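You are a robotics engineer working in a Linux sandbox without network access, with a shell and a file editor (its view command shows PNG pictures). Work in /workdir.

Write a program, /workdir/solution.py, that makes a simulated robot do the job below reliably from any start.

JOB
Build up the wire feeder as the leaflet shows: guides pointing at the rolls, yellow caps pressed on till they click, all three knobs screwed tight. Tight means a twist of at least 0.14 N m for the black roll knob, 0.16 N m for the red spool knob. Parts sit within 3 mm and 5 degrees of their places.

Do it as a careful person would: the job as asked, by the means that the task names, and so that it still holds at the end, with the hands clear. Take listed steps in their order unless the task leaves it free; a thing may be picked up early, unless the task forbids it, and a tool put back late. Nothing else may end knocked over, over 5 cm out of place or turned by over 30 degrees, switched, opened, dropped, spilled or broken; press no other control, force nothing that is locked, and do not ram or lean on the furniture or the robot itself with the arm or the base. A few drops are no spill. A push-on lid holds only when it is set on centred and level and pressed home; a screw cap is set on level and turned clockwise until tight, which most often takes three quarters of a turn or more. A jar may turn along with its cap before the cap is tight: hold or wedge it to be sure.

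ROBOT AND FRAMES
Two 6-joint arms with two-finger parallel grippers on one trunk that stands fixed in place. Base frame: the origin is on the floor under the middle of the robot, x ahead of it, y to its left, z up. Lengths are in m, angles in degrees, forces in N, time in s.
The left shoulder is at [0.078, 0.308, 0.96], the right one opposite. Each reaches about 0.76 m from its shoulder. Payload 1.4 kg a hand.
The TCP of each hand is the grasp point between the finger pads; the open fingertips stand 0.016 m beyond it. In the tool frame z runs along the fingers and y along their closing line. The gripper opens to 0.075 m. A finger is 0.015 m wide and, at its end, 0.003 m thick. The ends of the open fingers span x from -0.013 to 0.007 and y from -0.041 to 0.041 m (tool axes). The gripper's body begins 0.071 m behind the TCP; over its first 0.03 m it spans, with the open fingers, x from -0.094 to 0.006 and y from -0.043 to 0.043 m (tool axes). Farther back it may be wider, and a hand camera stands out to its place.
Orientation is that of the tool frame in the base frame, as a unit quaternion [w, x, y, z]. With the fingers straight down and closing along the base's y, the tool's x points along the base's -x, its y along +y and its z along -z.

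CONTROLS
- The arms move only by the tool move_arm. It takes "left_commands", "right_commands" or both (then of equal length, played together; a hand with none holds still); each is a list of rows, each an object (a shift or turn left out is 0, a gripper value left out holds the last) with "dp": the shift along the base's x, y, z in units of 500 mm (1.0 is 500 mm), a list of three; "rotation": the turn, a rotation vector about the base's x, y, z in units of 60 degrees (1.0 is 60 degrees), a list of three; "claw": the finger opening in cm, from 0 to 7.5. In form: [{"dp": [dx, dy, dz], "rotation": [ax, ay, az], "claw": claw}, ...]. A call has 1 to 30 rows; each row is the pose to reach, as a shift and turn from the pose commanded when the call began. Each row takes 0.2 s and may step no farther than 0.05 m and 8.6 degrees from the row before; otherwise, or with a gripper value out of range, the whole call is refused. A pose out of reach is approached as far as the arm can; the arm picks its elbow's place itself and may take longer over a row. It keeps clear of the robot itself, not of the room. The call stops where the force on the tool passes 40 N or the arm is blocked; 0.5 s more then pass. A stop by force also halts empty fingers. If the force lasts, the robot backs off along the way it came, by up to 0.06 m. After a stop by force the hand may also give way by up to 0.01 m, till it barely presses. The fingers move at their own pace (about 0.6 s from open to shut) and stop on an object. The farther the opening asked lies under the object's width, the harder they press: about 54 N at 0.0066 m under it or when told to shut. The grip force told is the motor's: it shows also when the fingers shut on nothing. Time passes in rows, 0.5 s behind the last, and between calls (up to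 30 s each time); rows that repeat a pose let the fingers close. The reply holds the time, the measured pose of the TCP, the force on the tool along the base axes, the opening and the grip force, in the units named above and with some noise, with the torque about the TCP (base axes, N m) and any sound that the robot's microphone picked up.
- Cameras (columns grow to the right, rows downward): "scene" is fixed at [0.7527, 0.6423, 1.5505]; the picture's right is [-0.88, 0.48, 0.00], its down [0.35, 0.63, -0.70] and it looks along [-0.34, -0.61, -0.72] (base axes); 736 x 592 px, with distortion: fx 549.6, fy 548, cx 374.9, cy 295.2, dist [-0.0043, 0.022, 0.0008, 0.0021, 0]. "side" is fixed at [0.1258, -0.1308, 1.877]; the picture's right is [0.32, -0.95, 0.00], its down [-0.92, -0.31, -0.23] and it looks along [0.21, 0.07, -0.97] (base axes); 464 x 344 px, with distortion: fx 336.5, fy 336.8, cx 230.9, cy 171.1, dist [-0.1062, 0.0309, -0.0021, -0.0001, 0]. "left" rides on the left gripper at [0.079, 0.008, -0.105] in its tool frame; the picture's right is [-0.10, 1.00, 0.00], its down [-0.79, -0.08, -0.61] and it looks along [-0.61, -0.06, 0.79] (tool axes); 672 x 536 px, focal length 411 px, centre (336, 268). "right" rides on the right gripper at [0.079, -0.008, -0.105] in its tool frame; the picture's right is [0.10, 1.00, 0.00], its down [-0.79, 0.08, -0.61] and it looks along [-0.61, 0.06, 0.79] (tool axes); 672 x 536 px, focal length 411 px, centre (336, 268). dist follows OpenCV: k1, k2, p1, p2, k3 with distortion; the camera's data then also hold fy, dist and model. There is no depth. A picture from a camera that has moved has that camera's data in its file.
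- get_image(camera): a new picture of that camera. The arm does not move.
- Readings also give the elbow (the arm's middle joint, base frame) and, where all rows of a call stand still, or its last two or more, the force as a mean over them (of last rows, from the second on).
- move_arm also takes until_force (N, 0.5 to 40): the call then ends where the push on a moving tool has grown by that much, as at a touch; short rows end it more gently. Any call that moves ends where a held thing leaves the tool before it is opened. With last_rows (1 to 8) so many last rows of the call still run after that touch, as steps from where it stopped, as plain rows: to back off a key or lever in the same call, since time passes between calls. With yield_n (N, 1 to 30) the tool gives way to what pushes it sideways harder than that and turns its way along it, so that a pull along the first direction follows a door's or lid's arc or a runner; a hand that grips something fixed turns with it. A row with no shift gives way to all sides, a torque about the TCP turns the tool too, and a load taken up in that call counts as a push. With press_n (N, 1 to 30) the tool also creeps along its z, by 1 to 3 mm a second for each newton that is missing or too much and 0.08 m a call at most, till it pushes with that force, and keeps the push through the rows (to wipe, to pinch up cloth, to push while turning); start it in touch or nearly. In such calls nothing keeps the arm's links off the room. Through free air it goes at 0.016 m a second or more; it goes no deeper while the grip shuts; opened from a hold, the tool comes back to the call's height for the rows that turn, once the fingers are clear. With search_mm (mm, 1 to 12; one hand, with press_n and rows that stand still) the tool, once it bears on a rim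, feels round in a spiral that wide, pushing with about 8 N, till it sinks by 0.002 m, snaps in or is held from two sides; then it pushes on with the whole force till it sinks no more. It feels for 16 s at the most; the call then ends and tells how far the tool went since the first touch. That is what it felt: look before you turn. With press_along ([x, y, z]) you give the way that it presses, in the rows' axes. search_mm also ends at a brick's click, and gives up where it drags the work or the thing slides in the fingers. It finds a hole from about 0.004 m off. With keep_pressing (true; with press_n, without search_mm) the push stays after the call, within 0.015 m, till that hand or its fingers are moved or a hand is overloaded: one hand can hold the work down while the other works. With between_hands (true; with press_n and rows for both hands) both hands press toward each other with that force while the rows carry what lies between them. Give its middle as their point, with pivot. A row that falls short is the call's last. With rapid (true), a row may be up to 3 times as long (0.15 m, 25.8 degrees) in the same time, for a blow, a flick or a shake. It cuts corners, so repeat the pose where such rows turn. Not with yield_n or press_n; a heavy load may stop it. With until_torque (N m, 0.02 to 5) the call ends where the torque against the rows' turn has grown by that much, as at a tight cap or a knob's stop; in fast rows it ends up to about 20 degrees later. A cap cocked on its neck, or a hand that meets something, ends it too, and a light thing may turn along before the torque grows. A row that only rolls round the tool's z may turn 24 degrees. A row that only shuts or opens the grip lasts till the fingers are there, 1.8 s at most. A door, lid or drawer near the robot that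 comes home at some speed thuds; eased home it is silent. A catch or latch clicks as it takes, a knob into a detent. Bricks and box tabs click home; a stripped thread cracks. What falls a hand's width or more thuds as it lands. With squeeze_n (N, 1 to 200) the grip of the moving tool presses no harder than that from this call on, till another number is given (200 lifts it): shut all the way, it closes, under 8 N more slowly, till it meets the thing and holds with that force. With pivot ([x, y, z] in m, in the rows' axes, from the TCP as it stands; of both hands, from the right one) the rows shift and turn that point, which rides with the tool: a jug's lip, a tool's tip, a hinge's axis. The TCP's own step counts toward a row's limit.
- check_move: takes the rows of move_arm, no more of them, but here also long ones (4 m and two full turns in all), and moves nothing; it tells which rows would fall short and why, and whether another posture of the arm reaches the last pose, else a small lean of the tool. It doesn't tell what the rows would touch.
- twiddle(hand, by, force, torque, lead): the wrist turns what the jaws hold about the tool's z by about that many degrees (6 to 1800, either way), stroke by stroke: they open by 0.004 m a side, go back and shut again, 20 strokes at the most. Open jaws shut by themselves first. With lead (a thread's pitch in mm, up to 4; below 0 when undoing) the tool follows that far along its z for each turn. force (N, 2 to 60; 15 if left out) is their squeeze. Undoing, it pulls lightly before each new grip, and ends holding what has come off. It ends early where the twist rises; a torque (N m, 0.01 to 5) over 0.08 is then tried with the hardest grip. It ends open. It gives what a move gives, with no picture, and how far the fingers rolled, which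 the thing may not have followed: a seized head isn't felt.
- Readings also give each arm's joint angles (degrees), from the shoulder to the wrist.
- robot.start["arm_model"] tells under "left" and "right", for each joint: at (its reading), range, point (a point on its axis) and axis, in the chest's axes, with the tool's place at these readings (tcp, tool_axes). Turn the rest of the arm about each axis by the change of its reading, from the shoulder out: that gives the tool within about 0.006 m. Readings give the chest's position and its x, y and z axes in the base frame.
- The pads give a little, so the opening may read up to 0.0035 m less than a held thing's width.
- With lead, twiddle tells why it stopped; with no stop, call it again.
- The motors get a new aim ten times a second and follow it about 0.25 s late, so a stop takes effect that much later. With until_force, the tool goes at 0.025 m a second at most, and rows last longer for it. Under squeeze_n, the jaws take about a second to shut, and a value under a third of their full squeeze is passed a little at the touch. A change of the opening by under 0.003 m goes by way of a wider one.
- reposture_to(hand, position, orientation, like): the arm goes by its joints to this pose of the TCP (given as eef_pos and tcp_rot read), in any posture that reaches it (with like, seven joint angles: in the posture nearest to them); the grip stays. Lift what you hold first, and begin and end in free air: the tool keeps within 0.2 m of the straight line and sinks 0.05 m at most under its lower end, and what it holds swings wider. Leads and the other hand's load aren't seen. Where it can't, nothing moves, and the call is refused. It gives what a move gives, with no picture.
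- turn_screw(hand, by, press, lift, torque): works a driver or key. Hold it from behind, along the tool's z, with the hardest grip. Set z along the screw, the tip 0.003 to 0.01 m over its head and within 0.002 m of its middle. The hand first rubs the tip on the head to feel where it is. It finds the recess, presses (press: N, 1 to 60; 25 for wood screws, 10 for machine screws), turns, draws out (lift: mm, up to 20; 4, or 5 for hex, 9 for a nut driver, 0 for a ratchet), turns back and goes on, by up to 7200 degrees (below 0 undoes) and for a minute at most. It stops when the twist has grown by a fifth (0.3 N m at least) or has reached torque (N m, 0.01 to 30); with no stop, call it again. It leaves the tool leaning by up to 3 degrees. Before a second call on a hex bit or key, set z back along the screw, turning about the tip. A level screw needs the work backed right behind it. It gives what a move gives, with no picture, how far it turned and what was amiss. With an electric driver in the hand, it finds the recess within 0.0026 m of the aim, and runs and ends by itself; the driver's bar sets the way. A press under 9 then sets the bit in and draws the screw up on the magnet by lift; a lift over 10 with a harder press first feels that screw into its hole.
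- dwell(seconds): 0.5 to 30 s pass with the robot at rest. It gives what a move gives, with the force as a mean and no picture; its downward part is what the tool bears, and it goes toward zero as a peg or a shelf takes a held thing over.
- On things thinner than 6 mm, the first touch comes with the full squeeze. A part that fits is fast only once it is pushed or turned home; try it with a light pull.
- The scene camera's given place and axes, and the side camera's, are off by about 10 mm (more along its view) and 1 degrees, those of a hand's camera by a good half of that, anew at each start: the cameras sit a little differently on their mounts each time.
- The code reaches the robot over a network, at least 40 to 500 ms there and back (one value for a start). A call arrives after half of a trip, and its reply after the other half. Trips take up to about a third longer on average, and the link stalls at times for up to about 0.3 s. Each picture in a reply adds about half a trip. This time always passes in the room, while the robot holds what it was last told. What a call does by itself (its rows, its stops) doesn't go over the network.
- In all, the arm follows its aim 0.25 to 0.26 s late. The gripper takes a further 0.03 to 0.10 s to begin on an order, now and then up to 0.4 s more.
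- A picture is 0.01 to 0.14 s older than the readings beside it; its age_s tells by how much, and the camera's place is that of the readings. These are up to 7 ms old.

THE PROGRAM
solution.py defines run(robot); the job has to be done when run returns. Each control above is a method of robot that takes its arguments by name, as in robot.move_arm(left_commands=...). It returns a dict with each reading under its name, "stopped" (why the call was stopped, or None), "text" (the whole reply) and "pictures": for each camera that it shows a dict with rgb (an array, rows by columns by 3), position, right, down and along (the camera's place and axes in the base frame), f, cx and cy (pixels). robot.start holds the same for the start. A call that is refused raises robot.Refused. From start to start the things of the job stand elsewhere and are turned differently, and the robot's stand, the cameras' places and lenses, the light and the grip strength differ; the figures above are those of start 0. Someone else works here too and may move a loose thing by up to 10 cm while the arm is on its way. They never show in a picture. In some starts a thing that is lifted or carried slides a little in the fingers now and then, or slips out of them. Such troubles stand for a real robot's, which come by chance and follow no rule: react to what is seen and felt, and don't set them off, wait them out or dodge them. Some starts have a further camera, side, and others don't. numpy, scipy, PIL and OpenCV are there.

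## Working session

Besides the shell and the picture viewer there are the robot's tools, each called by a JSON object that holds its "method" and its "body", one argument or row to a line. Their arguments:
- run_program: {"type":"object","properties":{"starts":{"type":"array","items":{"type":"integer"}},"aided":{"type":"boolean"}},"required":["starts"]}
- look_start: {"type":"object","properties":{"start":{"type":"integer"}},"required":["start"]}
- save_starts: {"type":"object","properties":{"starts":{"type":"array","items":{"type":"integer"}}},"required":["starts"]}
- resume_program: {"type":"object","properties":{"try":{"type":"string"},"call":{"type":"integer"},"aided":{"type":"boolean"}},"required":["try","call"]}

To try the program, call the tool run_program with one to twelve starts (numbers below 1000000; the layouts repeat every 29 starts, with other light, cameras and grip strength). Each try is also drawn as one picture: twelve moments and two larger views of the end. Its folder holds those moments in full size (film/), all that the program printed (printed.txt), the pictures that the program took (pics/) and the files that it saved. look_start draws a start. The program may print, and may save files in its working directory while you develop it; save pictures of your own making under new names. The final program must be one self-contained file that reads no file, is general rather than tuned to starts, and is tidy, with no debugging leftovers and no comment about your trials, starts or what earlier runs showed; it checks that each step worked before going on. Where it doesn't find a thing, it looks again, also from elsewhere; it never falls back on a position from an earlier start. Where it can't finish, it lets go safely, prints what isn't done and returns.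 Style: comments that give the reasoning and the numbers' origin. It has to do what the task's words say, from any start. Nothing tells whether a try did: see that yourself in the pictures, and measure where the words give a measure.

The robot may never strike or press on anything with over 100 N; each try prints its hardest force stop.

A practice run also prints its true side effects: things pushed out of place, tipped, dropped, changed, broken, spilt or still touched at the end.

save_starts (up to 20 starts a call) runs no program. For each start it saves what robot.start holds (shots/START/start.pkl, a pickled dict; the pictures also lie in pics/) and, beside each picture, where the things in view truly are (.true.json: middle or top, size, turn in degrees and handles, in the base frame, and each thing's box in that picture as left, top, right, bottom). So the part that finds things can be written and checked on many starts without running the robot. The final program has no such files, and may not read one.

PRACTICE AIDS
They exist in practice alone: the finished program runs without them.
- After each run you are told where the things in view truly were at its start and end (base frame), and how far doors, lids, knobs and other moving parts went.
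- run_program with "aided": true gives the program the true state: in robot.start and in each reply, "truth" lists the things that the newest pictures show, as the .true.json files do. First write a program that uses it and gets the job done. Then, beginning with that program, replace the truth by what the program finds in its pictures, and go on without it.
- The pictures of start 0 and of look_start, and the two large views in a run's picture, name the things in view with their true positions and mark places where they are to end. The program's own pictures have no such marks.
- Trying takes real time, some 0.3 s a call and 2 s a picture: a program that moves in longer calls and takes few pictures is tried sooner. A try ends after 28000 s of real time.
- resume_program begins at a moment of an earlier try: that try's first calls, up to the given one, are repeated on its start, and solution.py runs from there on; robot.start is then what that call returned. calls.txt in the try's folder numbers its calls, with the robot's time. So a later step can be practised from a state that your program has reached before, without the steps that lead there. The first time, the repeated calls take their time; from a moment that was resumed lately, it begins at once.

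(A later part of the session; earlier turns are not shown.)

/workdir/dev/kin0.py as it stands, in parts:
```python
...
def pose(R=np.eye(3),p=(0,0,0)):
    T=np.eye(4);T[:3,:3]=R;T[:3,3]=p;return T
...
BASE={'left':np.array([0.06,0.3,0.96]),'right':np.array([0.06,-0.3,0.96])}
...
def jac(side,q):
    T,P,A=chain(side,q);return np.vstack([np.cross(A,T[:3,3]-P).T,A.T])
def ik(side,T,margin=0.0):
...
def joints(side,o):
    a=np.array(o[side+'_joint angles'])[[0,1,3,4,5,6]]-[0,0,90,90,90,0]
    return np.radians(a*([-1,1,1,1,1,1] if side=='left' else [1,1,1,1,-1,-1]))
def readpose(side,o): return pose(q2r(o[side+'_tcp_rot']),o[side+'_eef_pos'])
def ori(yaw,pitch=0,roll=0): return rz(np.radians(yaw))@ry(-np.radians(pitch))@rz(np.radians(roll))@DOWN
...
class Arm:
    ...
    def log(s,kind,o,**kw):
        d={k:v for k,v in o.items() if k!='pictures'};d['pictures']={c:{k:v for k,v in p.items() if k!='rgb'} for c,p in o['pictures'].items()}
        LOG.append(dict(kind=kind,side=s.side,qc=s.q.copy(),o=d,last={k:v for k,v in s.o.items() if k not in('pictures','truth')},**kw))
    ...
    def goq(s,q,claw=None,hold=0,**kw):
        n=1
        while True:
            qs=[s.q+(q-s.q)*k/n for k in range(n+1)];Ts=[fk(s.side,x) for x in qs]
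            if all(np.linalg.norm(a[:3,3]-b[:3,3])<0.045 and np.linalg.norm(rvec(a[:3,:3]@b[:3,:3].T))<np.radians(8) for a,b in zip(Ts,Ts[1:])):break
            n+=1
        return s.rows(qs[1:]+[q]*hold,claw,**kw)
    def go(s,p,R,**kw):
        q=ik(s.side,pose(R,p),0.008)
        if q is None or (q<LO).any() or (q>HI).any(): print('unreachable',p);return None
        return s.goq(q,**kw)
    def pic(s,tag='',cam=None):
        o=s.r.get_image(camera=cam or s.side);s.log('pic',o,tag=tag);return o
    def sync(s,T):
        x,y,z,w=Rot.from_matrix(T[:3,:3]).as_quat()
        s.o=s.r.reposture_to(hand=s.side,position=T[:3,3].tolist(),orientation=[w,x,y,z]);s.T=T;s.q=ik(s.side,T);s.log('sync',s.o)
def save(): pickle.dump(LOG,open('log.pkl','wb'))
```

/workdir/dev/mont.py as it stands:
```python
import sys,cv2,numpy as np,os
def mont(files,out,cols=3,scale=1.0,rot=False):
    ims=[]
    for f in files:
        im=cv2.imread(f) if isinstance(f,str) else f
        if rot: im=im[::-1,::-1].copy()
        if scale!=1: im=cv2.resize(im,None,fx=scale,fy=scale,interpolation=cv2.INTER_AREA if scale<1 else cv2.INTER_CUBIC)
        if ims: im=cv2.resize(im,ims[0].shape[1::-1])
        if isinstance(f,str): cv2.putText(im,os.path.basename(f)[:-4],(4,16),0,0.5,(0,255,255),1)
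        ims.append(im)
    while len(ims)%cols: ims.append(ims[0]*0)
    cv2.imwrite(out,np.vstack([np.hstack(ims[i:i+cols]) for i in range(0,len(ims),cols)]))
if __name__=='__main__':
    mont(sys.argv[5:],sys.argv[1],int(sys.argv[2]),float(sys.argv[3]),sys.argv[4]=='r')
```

{"method": "run_program", "body": {
  "starts": [0,29],
  "aided": true
}}

```text
start 0: the program ran to its end; ended at 78 s after 78 calls; force stops 0; side effects: none; picture: runs/005_start0/film.png
truly, at the start (base frame, m): white inlet guide middle [0.387, 0.125, 0.756], turned 122.0 degrees; green middle guide middle [0.524, 0.243, 0.756], turned -80.0 degrees; brass outlet guide middle [0.357, -0.275, 0.756], turned 112.0 degrees; brass pinion middle [0.393, -0.484, 0.75], turned 37.0 degrees; grey drive gear middle [0.361, 0.033, 0.75], turned -81.0 degrees; steel feed roll middle [0.366, 0.279, 0.746], turned 143.0 degrees; red pressure arm middle [0.584, 0.207, 0.752], turned -70.0 degrees; grey drive gear middle [0.367, -0.137, 0.75], turned -148.0 degrees; steel feed roll middle [0.51, -0.349, 0.746], turned 107.0 degrees; red pressure arm middle [0.623, -0.396, 0.752], turned 53.0 degrees; blue wire spool middle [0.705, 0.309, 0.762], turned -89.0 degrees; black roll knob middle [0.467, 0.391, 0.751], turned -84.0 degrees; yellow pivot cap middle [0.436, 0.313, 0.748], turned -141.0 degrees; black roll knob middle [0.519, -0.56, 0.751], turned -34.0 degrees; yellow pivot cap middle [0.401, -0.419, 0.748], turned -5.0 degrees; red spool knob middle [0.471, -0.446, 0.75], turned 103.0 degrees
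truly, at the end (base frame, m): white inlet guide middle [0.387, 0.125, 0.756], turned 122.0 degrees; green middle guide middle [0.524, 0.243, 0.756], turned -80.0 degrees; brass outlet guide middle [0.357, -0.275, 0.756], turned 112.0 degrees; brass pinion middle [0.393, -0.484, 0.75], turned 37.0 degrees; grey drive gear middle [0.361, 0.033, 0.75], turned -81.0 degrees; steel feed roll middle [0.366, 0.279, 0.746], turned 143.0 degrees; red pressure arm middle [0.584, 0.207, 0.752], turned -70.0 degrees; grey drive gear middle [0.367, -0.137, 0.75], turned -148.0 degrees; steel feed roll middle [0.51, -0.349, 0.746], turned 107.0 degrees; red pressure arm middle [0.623, -0.396, 0.752], turned 53.0 degrees; blue wire spool middle [0.705, 0.309, 0.762], turned -89.0 degrees; black roll knob middle [0.467, 0.391, 0.751], turned -84.0 degrees; yellow pivot cap middle [0.436, 0.313, 0.748], turned -141.0 degrees; black roll knob middle [0.519, -0.56, 0.751], turned -34.0 degrees; yellow pivot cap middle [0.401, -0.419, 0.748], turned -5.0 degrees; red spool knob middle [0.471, -0.446, 0.75], turned 103.0 degrees
t: 1.0
left_eef_pos: [0.2892, 0.4164, 0.9986]
left_tcp_rot: [-0.012, -0.006, 1.0, 0.003]
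left_wrist_force: [0.6, -0.7, 0.2]
left_torque: [0.04, -0.01, 0.03]
left_gripper_width: 0.075
left_gripper_force: 0.0
left_joint angles: [-22.7, 6.6, 0.0, 93.7, 80.9, 90.8, -22.0]
left_elbow: [0.1061, 0.3191, 1.2219]
right_eef_pos: [0.3427, -0.1787, 0.9533]
right_tcp_rot: [-0.011, 0.008, 1.0, -0.001]
right_wrist_force: [0.3, 1.3, 1.7]
right_torque: [-0.01, 0.08, -0.07]
right_gripper_width: 0.075
right_gripper_force: 0.0
right_joint angles: [20.1, 18.1, 0.0, 89.8, 73.4, 89.6, 21.1]
right_elbow: [0.156, -0.2649, 1.2109]
chest position: [-0.0, -0.0002, 0.9599]
chest axes: [[1.0, 0.0, 0.0], [0.0, 1.0, 0.0], [0.0, 0.0, 1.0]]
unreachable [0.66, 0.04, 0.97]

start 29: the program ran to its end; ended at 75 s after 78 calls; force stops 0; side effects: none; picture: runs/005_start29/film.png
truly, at the start (base frame, m): white inlet guide middle [0.387, 0.125, 0.756], turned 122.0 degrees; green middle guide middle [0.524, 0.243, 0.756], turned -80.0 degrees; brass outlet guide middle [0.357, -0.275, 0.756], turned 112.0 degrees; brass pinion middle [0.394, -0.484, 0.75], turned 37.0 degrees; grey drive gear middle [0.361, 0.033, 0.75], turned -81.0 degrees; steel feed roll middle [0.365, 0.279, 0.746], turned 143.0 degrees; red pressure arm middle [0.584, 0.207, 0.752], turned -70.0 degrees; grey drive gear middle [0.367, -0.137, 0.75], turned -148.0 degrees; steel feed roll middle [0.51, -0.349, 0.746], turned 107.0 degrees; red pressure arm middle [0.623, -0.396, 0.752], turned 53.0 degrees; blue wire spool middle [0.705, 0.31, 0.762], turned -89.0 degrees; black roll knob middle [0.467, 0.391, 0.751], turned -84.0 degrees; yellow pivot cap middle [0.436, 0.314, 0.748], turned -141.0 degrees; black roll knob middle [0.52, -0.56, 0.751], turned -34.0 degrees; yellow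 pivot cap middle [0.402, -0.418, 0.748], turned -5.0 degrees; red spool knob middle [0.471, -0.446, 0.75], turned 103.0 degrees
truly, at the end (base frame, m): white inlet guide middle [0.387, 0.125, 0.756], turned 122.0 degrees; green middle guide middle [0.524, 0.243, 0.756], turned -80.0 degrees; brass outlet guide middle [0.357, -0.275, 0.756], turned 112.0 degrees; brass pinion middle [0.394, -0.484, 0.75], turned 37.0 degrees; grey drive gear middle [0.361, 0.033, 0.75], turned -81.0 degrees; steel feed roll middle [0.365, 0.279, 0.746], turned 143.0 degrees; red pressure arm middle [0.584, 0.207, 0.752], turned -70.0 degrees; grey drive gear middle [0.367, -0.137, 0.75], turned -148.0 degrees; steel feed roll middle [0.51, -0.349, 0.746], turned 107.0 degrees; red pressure arm middle [0.623, -0.396, 0.752], turned 53.0 degrees; blue wire spool middle [0.705, 0.31, 0.762], turned -89.0 degrees; black roll knob middle [0.467, 0.391, 0.751], turned -84.0 degrees; yellow pivot cap middle [0.436, 0.314, 0.748], turned -141.0 degrees; black roll knob middle [0.52, -0.56, 0.751], turned -34.0 degrees; yellow pivot cap middle [0.402, -0.418, 0.748], turned -5.0 degrees; red spool knob middle [0.471, -0.446, 0.75], turned 103.0 degrees
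t: 1.0
left_eef_pos: [0.2923, 0.418, 0.9974]
left_tcp_rot: [-0.007, -0.006, 1.0, 0.004]
left_wrist_force: [0.8, 0.0, -0.8]
left_torque: [-0.02, -0.05, 0.03]
left_gripper_width: 0.075
left_gripper_force: 0.1
left_joint angles: [-22.8, 6.8, 0.0, 93.6, 80.2, 90.8, -22.1]
left_elbow: [0.107, 0.3201, 1.2219]
right_eef_pos: [0.3382, -0.1803, 0.9478]
right_tcp_rot: [-0.021, 0.01, 1.0, -0.003]
right_wrist_force: [-3.3, -0.2, -2.8]
right_torque: [0.01, 0.1, -0.08]
right_gripper_width: 0.075
right_gripper_force: 0.0
right_joint angles: [20.0, 18.2, 0.0, 91.3, 73.0, 89.5, 21.1]
right_elbow: [0.1559, -0.2649, 1.2109]
chest position: [0.0, -0.0001, 0.9601]
chest axes: [[1.0, 0.0, 0.0], [0.0, 1.0, 0.0], [0.0, 0.0, 1.0]]
unreachable [0.66, 0.04, 0.97]
```

```bash
cd /workdir/dev; ls ../runs/*; cat ../runs/005*/printed.txt | tail -12; python3 - <<'E'
from kin0 import *
import glob
np.set_printoptions(precision=2,suppress=True,linewidth=200,floatmode='fixed',sign=' ')
for f in sorted(glob.glob('../runs/*/log.pkl'))[:1]:
  L=pickle.load(open(f,'rb'))
  for e in L:
    if e['kind']=='pic':continue
    s=e['side'];o=e['o'];q=ik(s,readpose(s,o));qj=joints(s,o)
    tau=jac(s,q).T@np.r_[o[s+'_wrist_force'],o[s+'_torque']]
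    print(e['kind'][0],e.get('tag'),o['t'],round(np.degrees(e['qc'][0]),2),np.degrees(e['qc']-q),np.abs(np.degrees(q-qj)).max().round(2),tau)
E
```

```text
../runs/003_start1:
pics

../runs/004_start0:
calls.txt
film
film.png
pics
printed.txt
solution.py

../runs/005_start0:
calls.txt
film
film.png
log.pkl
pics
printed.txt
solution.py

../runs/005_start29:
calls.txt
film
film.png
log.pkl
pics
printed.txt
solution.py
left_elbow: [0.107, 0.3201, 1.2219]
right_eef_pos: [0.3382, -0.1803, 0.9478]
right_tcp_rot: [-0.021, 0.01, 1.0, -0.003]
right_wrist_force: [-3.3, -0.2, -2.8]
right_torque: [0.01, 0.1, -0.08]
right_gripper_width: 0.075
right_gripper_force: 0.0
right_joint angles: [20.0, 18.2, 0.0, 91.3, 73.0, 89.5, 21.1]
right_elbow: [0.1559, -0.2649, 1.2109]
chest position: [0.0, -0.0001, 0.9601]
chest axes: [[1.0, 0.0, 0.0], [0.0, 1.0, 0.0], [0.0, 0.0, 1.0]]
unreachable [0.66, 0.04, 0.97]
s None 1.0 19.76 [-0.34  0.39  0.01 -1.61 -0.34  1.25] 0.13 [ 0.26 -0.41 -0.46 -0.02  0.23 -0.13]
s None 2.0 8.51 [ 0.15  0.35  0.73 -1.82 -0.47  2.13] 0.05 [-0.12 -0.37 -0.46  0.01  0.11 -0.08]
m  4.7 8.82 [-0.19  1.50 -1.58 -1.44  0.80  0.93] 0.15 [ 0.26  0.65  1.69  1.17  0.05 -0.10]
m  6.4 10.6 [ 0.39  1.29 -1.23  1.18 -0.36 -0.34] 0.21 [-0.35  0.51  1.30  1.04 -0.06  0.03]
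m  8.3 20.38 [-0.23  1.96 -1.30  0.73 -0.89 -0.97] 0.12 [-0.04  0.75  1.85  1.55 -0.01  0.08]
m  9.8 19.07 [-0.44  0.91  0.83 -2.45  0.32  0.05] 0.07 [ 0.30 -0.75 -0.55 -0.20  0.08 -0.01]
m  12.2 19.07 [-0.26 -1.65 -1.11  2.97  0.80 -1.46] 0.23 [ 0.08  0.47  0.17 -0.20 -0.04  0.03]
m  13.2 17.91 [-0.29  1.01 -1.33 -0.52  0.69  0.18] 0.21 [ 0.22  1.30  1.97  1.51  0.02  0.09]
m fr 14.1 18.41 [ 0.11  0.39 -0.42 -0.02  0.68  0.55] 0.15 [ 0.01  0.57  1.00  0.80 -0.08 -0.00]
m fr 15.0 18.91 [ 0.44 -0.13  0.19  0.28  0.79  0.87] 0.1 [ 0.10  0.42  0.27  0.02  0.00 -0.02]
m fr 15.8 19.41 [ 0.34 -0.58  0.59  0.47  0.92  1.05] 0.08 [-0.47 -0.42 -0.64 -0.52 -0.19 -0.03]
m fr 16.7 19.91 [ 0.44 -0.97  0.91  0.61  0.92  0.91] 0.08 [ 0.03 -0.72 -1.33 -1.15  0.02 -0.15]
m fr 17.6 20.41 [ 0.25 -1.47  0.75  0.53  1.13  1.16] 0.16 [-0.05 -0.13 -0.87 -0.99 -0.10 -0.09]
m fr 18.4 20.91 [ 0.40 -1.79  0.52  0.93  1.05  1.07] 0.05 [-0.38 -0.60 -1.93 -1.92 -0.11 -0.12]
m fr 19.3 20.66 [ 0.15 -1.51  0.19  0.66  0.67  0.58] 0.15 [-0.33 -0.42 -1.09 -1.02 -0.11 -0.10]
m fr 20.2 20.41 [ 0.01 -1.34  0.08  0.30  0.53  0.34] 0.13 [-0.12  0.42 -0.21 -0.58 -0.10 -0.04]
m fr 21.1 20.16 [-0.12 -1.15 -0.08  0.03  0.28  0.20] 0.08 [ 0.13  0.28  0.23  0.07  0.01 -0.02]
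m fr 21.9 19.91 [-0.34 -0.88 -0.36 -0.10  0.06  0.04] 0.15 [-0.20  0.37  0.28  0.07 -0.09  0.02]
m fr 22.8 19.66 [-0.48 -0.70 -0.46 -0.43 -0.18 -0.21] 0.1 [ 0.20  0.83  1.03  0.66  0.06  0.05]
m fr 23.7 19.41 [-0.36 -0.45 -0.66 -0.64 -0.39 -0.59] 0.07 [ 0.38  0.76  0.72  0.31  0.12  0.02]
m fr 24.6 19.16 [-0.37 -0.29 -0.79 -0.70 -0.56 -0.73] 0.17 [ 0.11  0.35  0.23  0.05  0.08  0.04]
m fr 25.4 18.91 [-0.48 -0.03 -0.97 -0.70 -0.71 -0.89] 0.06 [ 0.18  0.86  1.31  0.99  0.08  0.06]
m fr 26.3 18.66 [-0.46  0.11 -0.44 -1.00 -0.63 -1.05] 0.12 [ 0.38  0.79  1.28  1.02  0.16  0.07]
m fr 27.2 18.41 [-0.27  0.38 -0.44 -1.05 -0.85 -0.93] 0.05 [ 0.43  0.93  1.57  1.28  0.12  0.10]
m fr 28.1 18.16 [-0.37  0.59 -0.35 -1.27 -0.64 -0.86] 0.09 [ 0.38  0.93  1.81  1.58  0.10  0.13]
m fr 29.0 17.91 [-0.53  0.83 -0.40 -0.97 -0.54 -0.85] 0.1 [ 0.12  0.63  1.44  1.34  0.04  0.14]
m fr 29.9 17.66 [-0.39  1.18 -0.85 -0.88 -0.83 -0.91] 0.29 [ 0.50  0.79  1.63  1.44  0.20  0.10]
m fr 30.9 17.41 [-0.34  1.12 -0.50 -1.12 -0.86 -1.00] 0.15 [ 0.37  1.58  2.48  1.95  0.08  0.13]
m fr 31.9 17.16 [-0.34  0.91  0.15 -1.30 -0.83 -0.94] 0.03 [ 0.12  1.06  2.02  1.76  0.05  0.16]
m fr 32.8 16.91 [-0.48  1.32 -0.31 -1.03 -0.69 -1.18] 0.2 [ 0.14  0.25  1.06  1.18  0.08  0.07]
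m fr 33.8 16.66 [-0.34  1.58 -0.62 -0.50 -0.59 -0.91] 0.16 [ 0.31  0.25  0.79  0.84  0.15  0.06]
m fr 34.7 16.41 [-0.35  1.70 -0.68 -0.44 -0.84 -1.05] 0.04 [ 0.47  0.43  0.95  0.92  0.22  0.02]
m fr 35.7 16.16 [-0.39  1.53 -0.89 -0.56 -0.69 -0.95] 0.13 [ 0.71  1.12  2.10  1.85  0.23  0.10]
m fr 36.7 15.91 [-0.38  1.06 -0.40 -0.98 -0.86 -1.00] 0.21 [ 0.33  0.47  1.26  1.26  0.14  0.14]
m fr 37.6 15.66 [-0.44  1.45 -0.86 -0.79 -0.76 -0.99] 0.13 [ 0.41  1.00  1.93  1.71  0.14  0.15]
m fr 38.6 15.41 [-0.37  1.26 -0.86 -0.80 -0.76 -1.10] 0.07 [ 0.29  0.57  1.68  1.71  0.08  0.13]
m fr 39.5 15.16 [-0.35  1.32 -0.71 -0.73 -0.83 -0.83] 0.16 [ 0.49  1.51  2.64  2.28  0.18  0.18]
m fr 40.4 14.91 [-0.39  1.33 -0.72 -0.83 -0.79 -0.96] 0.1 [ 0.75  1.37  2.07  1.68  0.26  0.07]
m fr 41.3 15.16 [-0.16  1.18 -0.34 -0.33 -0.51 -0.59] 0.28 [ 0.29  1.27  2.37  2.10  0.12  0.13]
m fr 42.1 15.41 [ 0.05  1.04 -0.25  0.00 -0.37 -0.41] 0.24 [-0.17 -0.37  0.19  0.50 -0.05  0.06]
m fr 43.2 15.66 [ 0.10  0.63 -0.15 -0.06 -0.07 -0.06] 0.13 [-0.08 -0.10  0.10  0.19 -0.03  0.02]
m fr 44.1 15.91 [ 0.32  0.49 -0.11  0.33  0.07  0.10] 0.13 [-0.31 -0.15 -0.32 -0.31 -0.08  0.01]
m fr 44.9 16.16 [ 0.41  0.28  0.06  0.61  0.32  0.29] 0.07 [-0.02 -0.29 -0.02  0.17 -0.01  0.00]
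m fr 45.8 16.41 [ 0.57  0.01  0.36  0.36  0.54  0.52] 0.04 [-0.27 -0.03  0.31  0.39 -0.14  0.02]
m fr 46.7 16.66 [ 0.35 -0.20  0.48  0.48  0.73  0.79] 0.06 [-0.02 -0.54 -0.73 -0.56 -0.03 -0.08]
m fr 47.5 16.91 [ 0.51 -0.37  0.58  0.76  0.73  0.79] 0.11 [-0.18 -0.68 -1.33 -1.20 -0.09 -0.11]
m fr 48.5 17.16 [ 0.45 -0.56  0.07  0.98  0.62  0.90] 0.07 [ 0.11 -0.56 -1.22 -1.16 -0.02 -0.11]
m fr 49.6 17.41 [ 0.41 -0.78  0.23  0.46  0.84  0.99] 0.06 [-0.05 -0.12 -0.80 -0.93 -0.04 -0.10]
m fr 50.4 17.66 [ 0.50 -1.16  0.76  0.40  0.80  1.06] 0.22 [-0.23 -0.61 -1.15 -1.04 -0.13 -0.10]
m fr 51.3 17.91 [ 0.47 -1.19  0.44  0.76  0.72  0.79] 0.14 [-0.01 -0.41 -1.10 -1.11  0.00 -0.13]
m fr 52.2 18.16 [ 0.40 -1.44  0.45  0.59  0.76  0.90] 0.09 [-0.33 -0.48 -0.94 -0.83 -0.13 -0.06]
m fr 53.0 18.41 [ 0.57 -1.55  0.45  0.70  0.69  1.01] 0.14 [-0.33 -0.78 -1.95 -1.88 -0.18 -0.11]
m fr 53.9 18.66 [ 0.28 -1.84  0.77  0.44  0.90  0.87] 0.07 [-0.31 -0.33 -1.39 -1.50 -0.18 -0.12]
m fr 54.8 18.91 [ 0.40 -2.20  1.25  0.28  0.93  1.03] 0.27 [-0.15 -0.69 -1.81 -1.77 -0.07 -0.12]
m fr 55.7 19.16 [ 0.41 -2.21  0.75  0.64  0.93  1.06] 0.06 [-0.00 -0.99 -2.16 -1.96  0.04 -0.23]
m fr 56.6 19.41 [ 0.36 -2.30  0.85  0.26  0.86  0.79] 0.17 [-0.54 -0.83 -2.15 -2.04 -0.20 -0.14]
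m fr 57.5 19.46 [ 0.43 -1.70 -0.06  0.55  0.77  0.82] 0.08 [-0.06 -0.65 -1.96 -1.93 -0.01 -0.20]
m fr 58.4 19.51 [ 0.45 -1.62 -0.18  0.64  0.82  0.78] 0.1 [-0.46 -1.12 -2.28 -1.99 -0.18 -0.09]
m fr 59.3 19.56 [ 0.46 -1.65 -0.17  0.63  0.73  0.75] 0.16 [ 0.01  0.06 -0.80 -1.02 -0.01 -0.14]
m fr 60.1 19.61 [ 0.49 -1.72 -0.06  0.65  0.78  0.71] 0.12 [-0.12 -0.20 -0.90 -0.98 -0.04 -0.09]
m fr 61.0 19.66 [ 0.46 -1.77  0.01  0.67  0.82  0.83] 0.1 [-0.26 -0.46 -1.44 -1.42 -0.09 -0.09]
m fr 61.9 19.71 [ 0.49 -1.81  0.04  0.73  0.88  0.80] 0.08 [-0.16 -0.24 -1.38 -1.51 -0.04 -0.15]
m fr 62.7 19.76 [ 0.39 -1.82 -0.01  0.88  0.81  0.76] 0.1 [-0.84 -0.59 -1.57 -1.50 -0.31 -0.10]
m fr 63.6 19.81 [ 0.46 -1.93  0.15  0.80  0.72  0.68] 0.11 [-0.29 -0.25 -1.21 -1.31 -0.09 -0.11]
m fr 64.5 19.86 [ 0.45 -1.83 -0.02  1.04  0.81  0.79] 0.16 [-0.15 -0.13 -1.63 -1.91 -0.05 -0.09]
m fr 67.2 19.86 [ 0.41 -1.82  0.07  0.94  0.81  0.71] 0.06 [-0.35 -1.22 -2.36 -2.02 -0.11 -0.12]
m fr 69.8 19.86 [ 0.39 -1.76 -0.01  0.96  0.81  0.73] 0.09 [-0.30 -0.67 -2.00 -1.97 -0.11 -0.09]
m  71.7 0.0 [-0.14 -0.64  0.04 -0.54 -0.59  1.28] 0.08 [ 0.03 -0.36 -0.95 -0.57  0.17 -0.10]
m  74.3 -24.99 [ 0.07  1.39 -0.73 -2.14  1.07  0.63] 0.07 [ 0.17  0.37  1.70  1.30  0.13 -0.17]
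m  76.1 -30.84 [-0.16  1.79 -1.80  1.03  1.07  0.54] 0.14 [ 0.72  0.82  2.10  1.68  0.40 -0.23]
m  77.6 -25.13 [-0.22 -2.26  1.79 -2.21 -1.09 -1.00] 0.12 [ 0.57 -0.28 -1.48 -1.13  0.00  0.12]
```

```bash
cd /workdir; ls runs/005_start0/pics/*.png; python3 dev/mont.py v/a.jpg 2 1.4 r $(ls runs/005_start0/pics/*right.png | tail -4); python3 dev/mont.py v/b.jpg 2 1.4 r $(ls runs/005_start29/pics/*left.png | tail -3) $(ls runs/005_start29/pics/*right.png | tail -2|head -1)
```

```text
runs/005_start0/pics/000_left.png
runs/005_start0/pics/000_right.png
runs/005_start0/pics/000_scene.png
runs/005_start0/pics/000_side.png
runs/005_start0/pics/004_right.png
runs/005_start0/pics/007_right.png
runs/005_start0/pics/009_right.png
runs/005_start0/pics/011_right.png
runs/005_start0/pics/087_left.png
runs/005_start0/pics/089_left.png
runs/005_start0/pics/091_left.png
```

View /workdir/v/a.jpg

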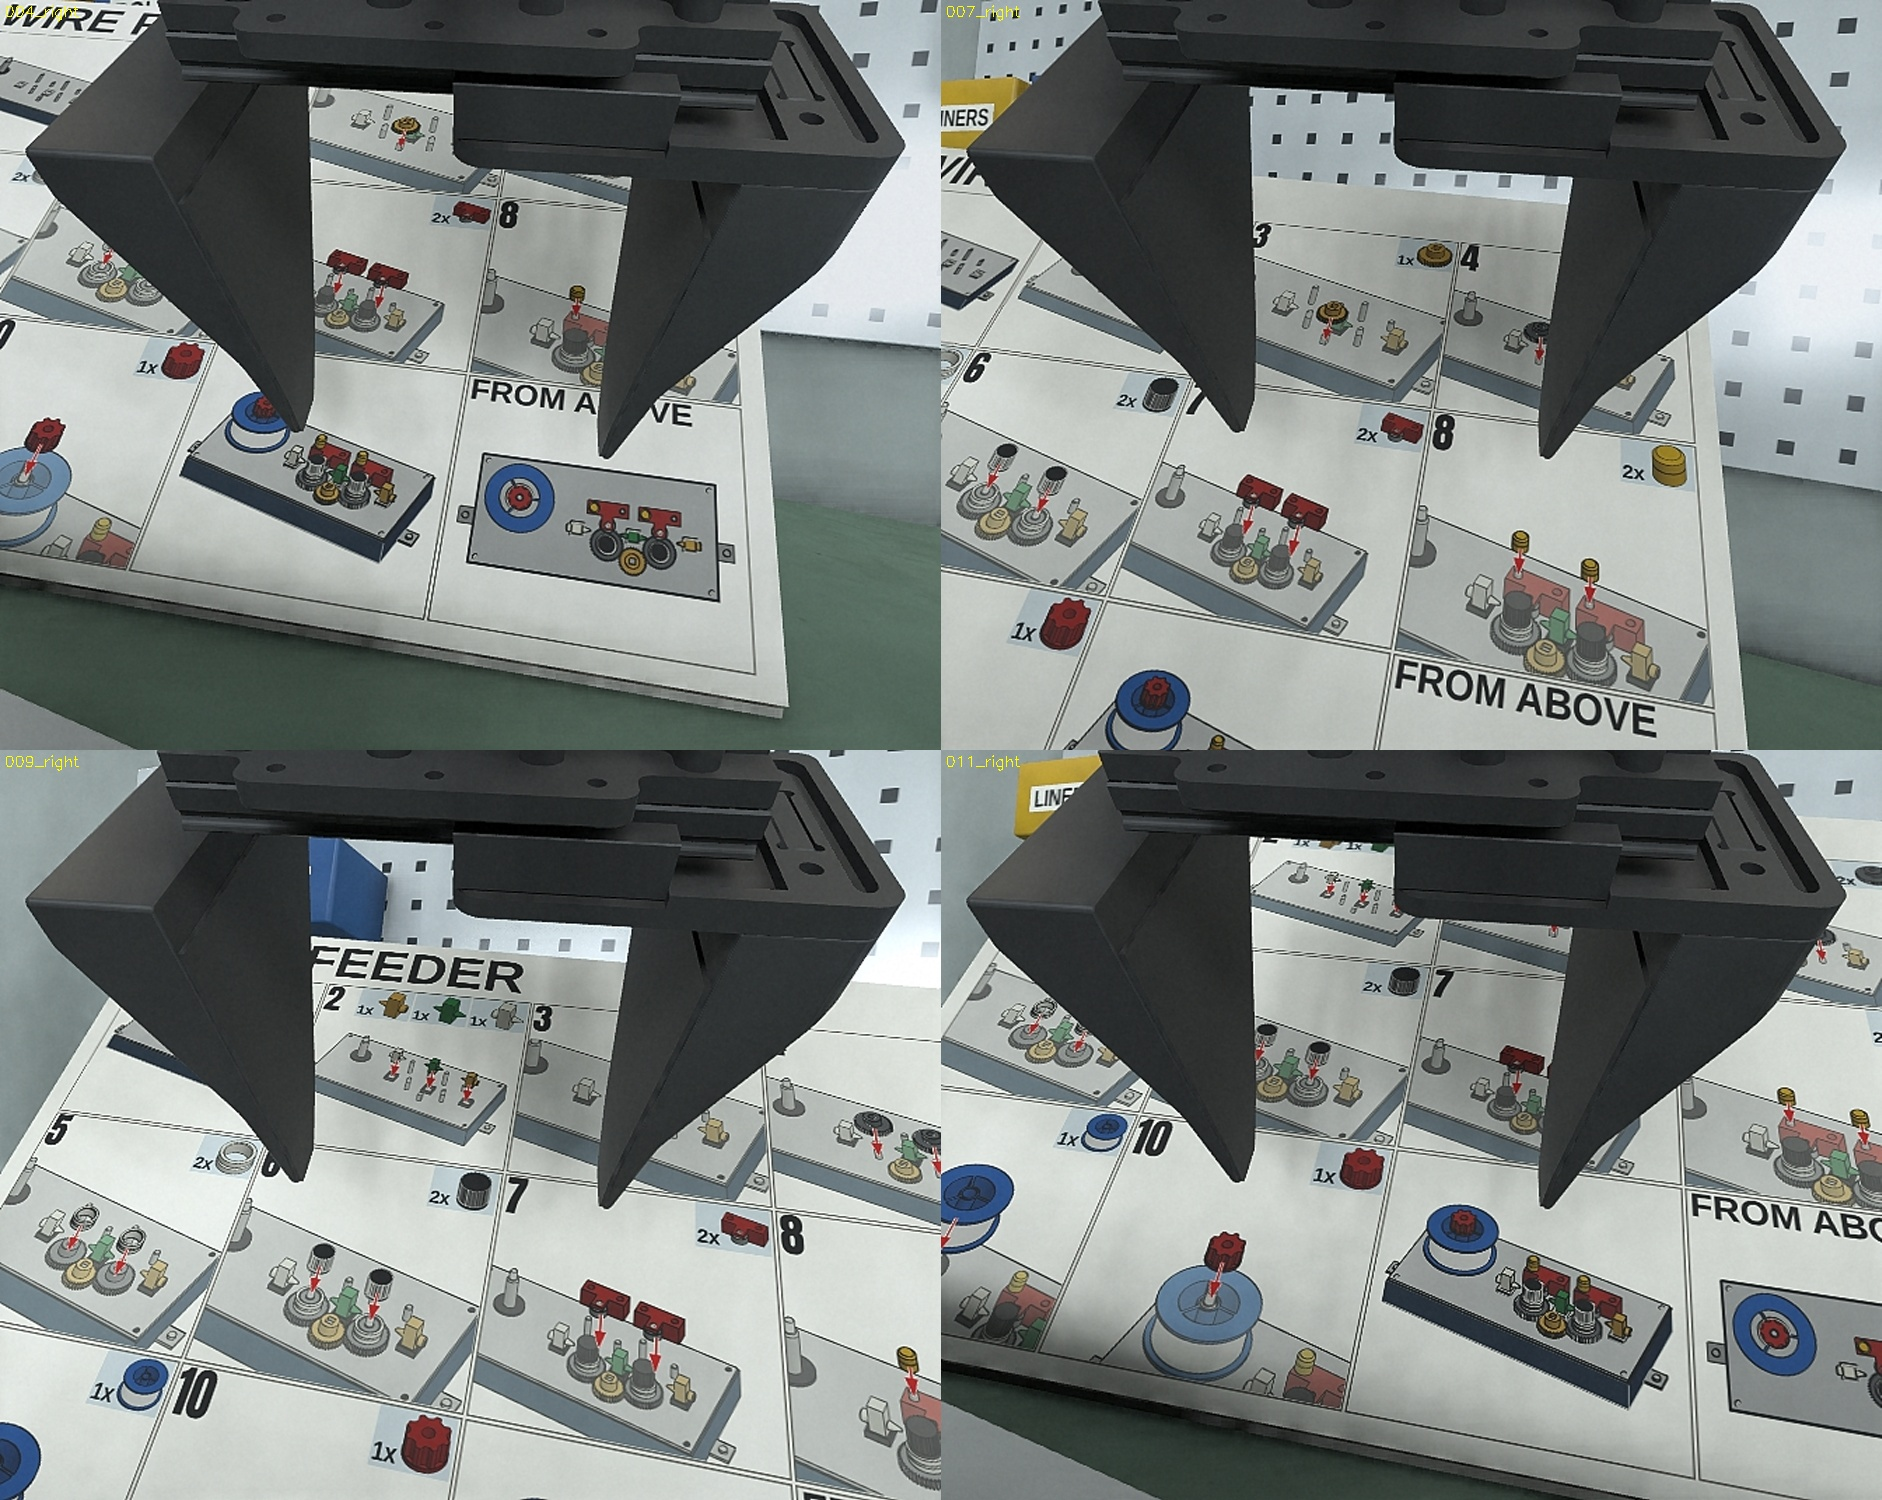

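```bash
cd /workdir; python3 - <<'E'
import cv2,numpy as np
a=cv2.imread('runs/005_start0/pics/004_right.png')[::-1,::-1]
b=cv2.imread('runs/005_start0/pics/007_right.png')[::-1,::-1]
f=lambda im:cv2.resize(im,None,fx=5,fy=5,interpolation=cv2.INTER_CUBIC)
cv2.imwrite('v/a.jpg',np.hstack([f(a[315:435,385:530]),f(b[380:500,360:530])]))
E
cd dev; cat kin0.py > ../solution.py; cat >> ../solution.py <<'E'
def run(robot):
    a=Arm(robot,'right');b=Arm(robot,'left')
    rng=np.random.default_rng(0)
    try:
        a.sync(pose(ori(0),[0.35,-0.18,0.95]))
        b.sync(pose(ori(0),[0.35,0.35,0.95]))
        for arm,c,N in ((a,np.array([0.495,-0.11,0.78]),30),(b,np.array([0.49,-0.02,0.78]),12)):
            n=0
            while n<N:
                y0=np.degrees(np.arctan2(c[1]-BASE[arm.side][1],c[0]))
                R=ori(y0,rng.uniform(-5,30),rng.uniform(-100,100))
                p=c-R@np.array([rng.uniform(-0.01,0.03),rng.uniform(-.02,.02),rng.uniform(0.075,0.2)])
                q=ik(arm.side,pose(R,p),0.008)
                if q is None or p[2]<(0.86 if arm is a else 0.89):continue
                arm.goq(q,hold=1,claw=[7.5,0,3][n%3] if n<9 else 7.5);arm.pic('plate');n+=1
            arm.go([0.35,BASE[arm.side][1],0.95],ori(0))
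        for t in robot.start['truth']:
            c=np.array(t['centre']);arm=a if c[1]<0 else b
            y0=np.degrees(np.arctan2(c[1]-BASE[arm.side][1],c[0]))
            for roll in (-50,50):
                for pit in range(0,70,5):
                    R=ori(y0,pit,roll);p=c-R@[0.012,0,0.03];p[2]=max(p[2],c[2]+0.04+(0.03 if 'spool'==t['name'][-5:] else 0))
                    if ik(arm.side,pose(R,p),0.008) is not None and ik(arm.side,pose(R,p+[0,0,.08]),0.004) is not None:break
                arm.goq(ik(arm.side,pose(R,p+[0,0,.08])));arm.go(p,R,hold=1);arm.pic(t['name']);arm.goq(ik(arm.side,pose(R,p+[0,0,.08])))
            arm.go([0.35,BASE[arm.side][1],0.95],ori(0))
    finally: save()
E
```

```text
(no output)
```

View /workdir/v/a.jpg

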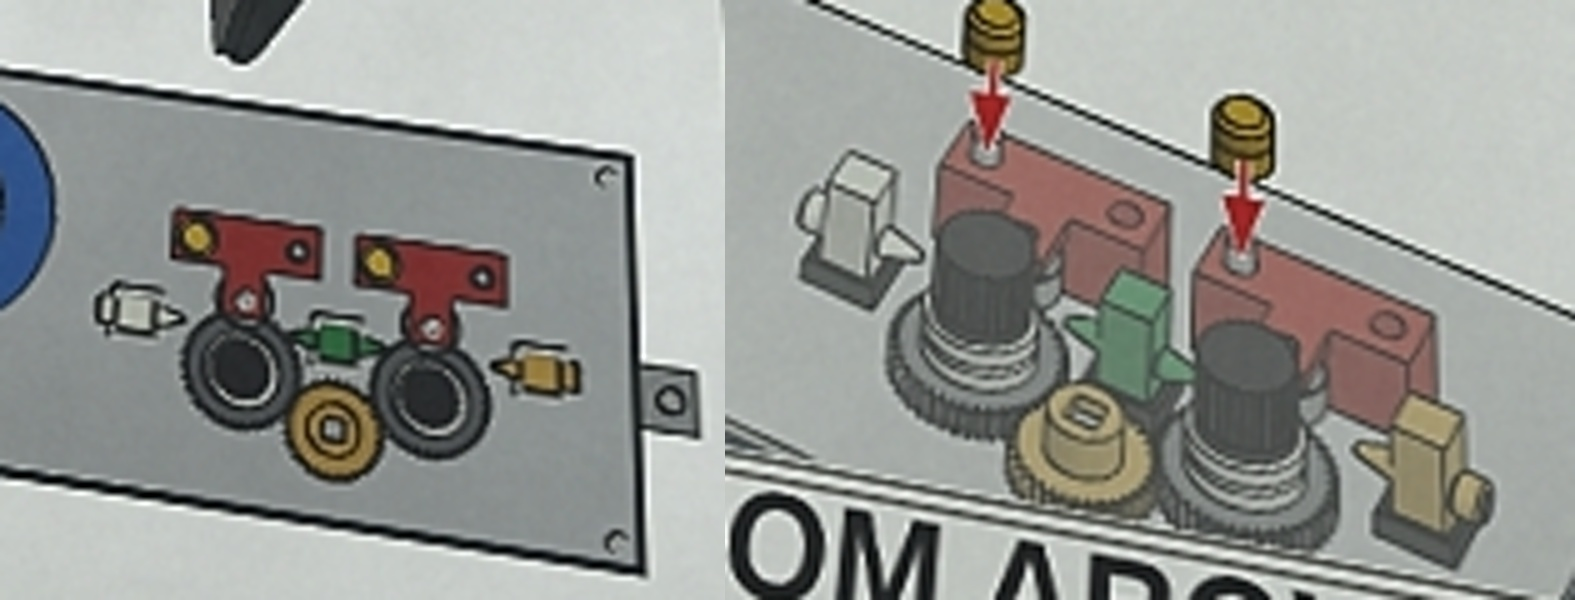

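{"method": "run_program", "body": {
  "starts": [0],
  "aided": true
}}

```text
start 0: the program ran to its end; ended at 351 s after 232 calls; force stops 0; side effects: none; picture: runs/006_start0/film.png
truly, at the start (base frame, m): white inlet guide middle [0.387, 0.125, 0.756], turned 122.0 degrees; green middle guide middle [0.524, 0.243, 0.756], turned -80.0 degrees; brass outlet guide middle [0.357, -0.275, 0.756], turned 112.0 degrees; brass pinion middle [0.393, -0.484, 0.75], turned 37.0 degrees; grey drive gear middle [0.361, 0.033, 0.75], turned -81.0 degrees; steel feed roll middle [0.366, 0.279, 0.746], turned 143.0 degrees; red pressure arm middle [0.584, 0.207, 0.752], turned -70.0 degrees; grey drive gear middle [0.367, -0.137, 0.75], turned -148.0 degrees; steel feed roll middle [0.51, -0.349, 0.746], turned 107.0 degrees; red pressure arm middle [0.623, -0.396, 0.752], turned 53.0 degrees; blue wire spool middle [0.705, 0.309, 0.762], turned -89.0 degrees; black roll knob middle [0.467, 0.391, 0.751], turned -84.0 degrees; yellow pivot cap middle [0.436, 0.313, 0.748], turned -141.0 degrees; black roll knob middle [0.519, -0.56, 0.751], turned -34.0 degrees; yellow pivot cap middle [0.401, -0.419, 0.748], turned -5.0 degrees; red spool knob middle [0.471, -0.446, 0.75], turned 103.0 degrees
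truly, at the end (base frame, m): white inlet guide middle [0.387, 0.125, 0.756], turned 122.0 degrees; green middle guide middle [0.524, 0.243, 0.756], turned -80.0 degrees; brass outlet guide middle [0.357, -0.275, 0.756], turned 112.0 degrees; brass pinion middle [0.393, -0.484, 0.75], turned 37.0 degrees; grey drive gear middle [0.361, 0.033, 0.75], turned -81.0 degrees; steel feed roll middle [0.366, 0.279, 0.746], turned 143.0 degrees; red pressure arm middle [0.584, 0.207, 0.752], turned -70.0 degrees; grey drive gear middle [0.367, -0.137, 0.75], turned -148.0 degrees; steel feed roll middle [0.51, -0.349, 0.746], turned 107.0 degrees; red pressure arm middle [0.623, -0.396, 0.752], turned 53.0 degrees; blue wire spool middle [0.705, 0.309, 0.762], turned -89.0 degrees; black roll knob middle [0.467, 0.391, 0.751], turned -84.0 degrees; yellow pivot cap middle [0.436, 0.313, 0.748], turned -141.0 degrees; black roll knob middle [0.519, -0.56, 0.751], turned -34.0 degrees; yellow pivot cap middle [0.401, -0.419, 0.748], turned -5.0 degrees; red spool knob middle [0.471, -0.446, 0.75], turned 103.0 degrees
```

```bash
cd /workdir; cat > dev/logs.py <<'E'
import pickle,glob,cv2,numpy as np
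def load(run):
    L=pickle.load(open(run+'/log.pkl','rb'))
    fs=sorted([f for f in glob.glob(run+'/pics/*.png') if not f.split('/')[-1].startswith('000_')],key=lambda f:int(f.split('/')[-1].split('_')[0]))
    P=[e for e in L if e['kind']=='pic'];assert len(P)==len(fs),(len(P),len(fs))
    for e,f in zip(P,fs): e['file']=f
    return L,P
E
cd dev; python3 - <<'E'
from logs import *; from mont import *
L,P=load('../runs/006_start0')
mont([e['file'] for e in P[:12]],'../v/a.jpg',3)
mont([cv2.imread(e['file'])[110:370,206:466] for e in P[42:]],'../v/b.jpg',8,1,True)
E
```

```text
(no output)
```

View /workdir/v/a.jpg

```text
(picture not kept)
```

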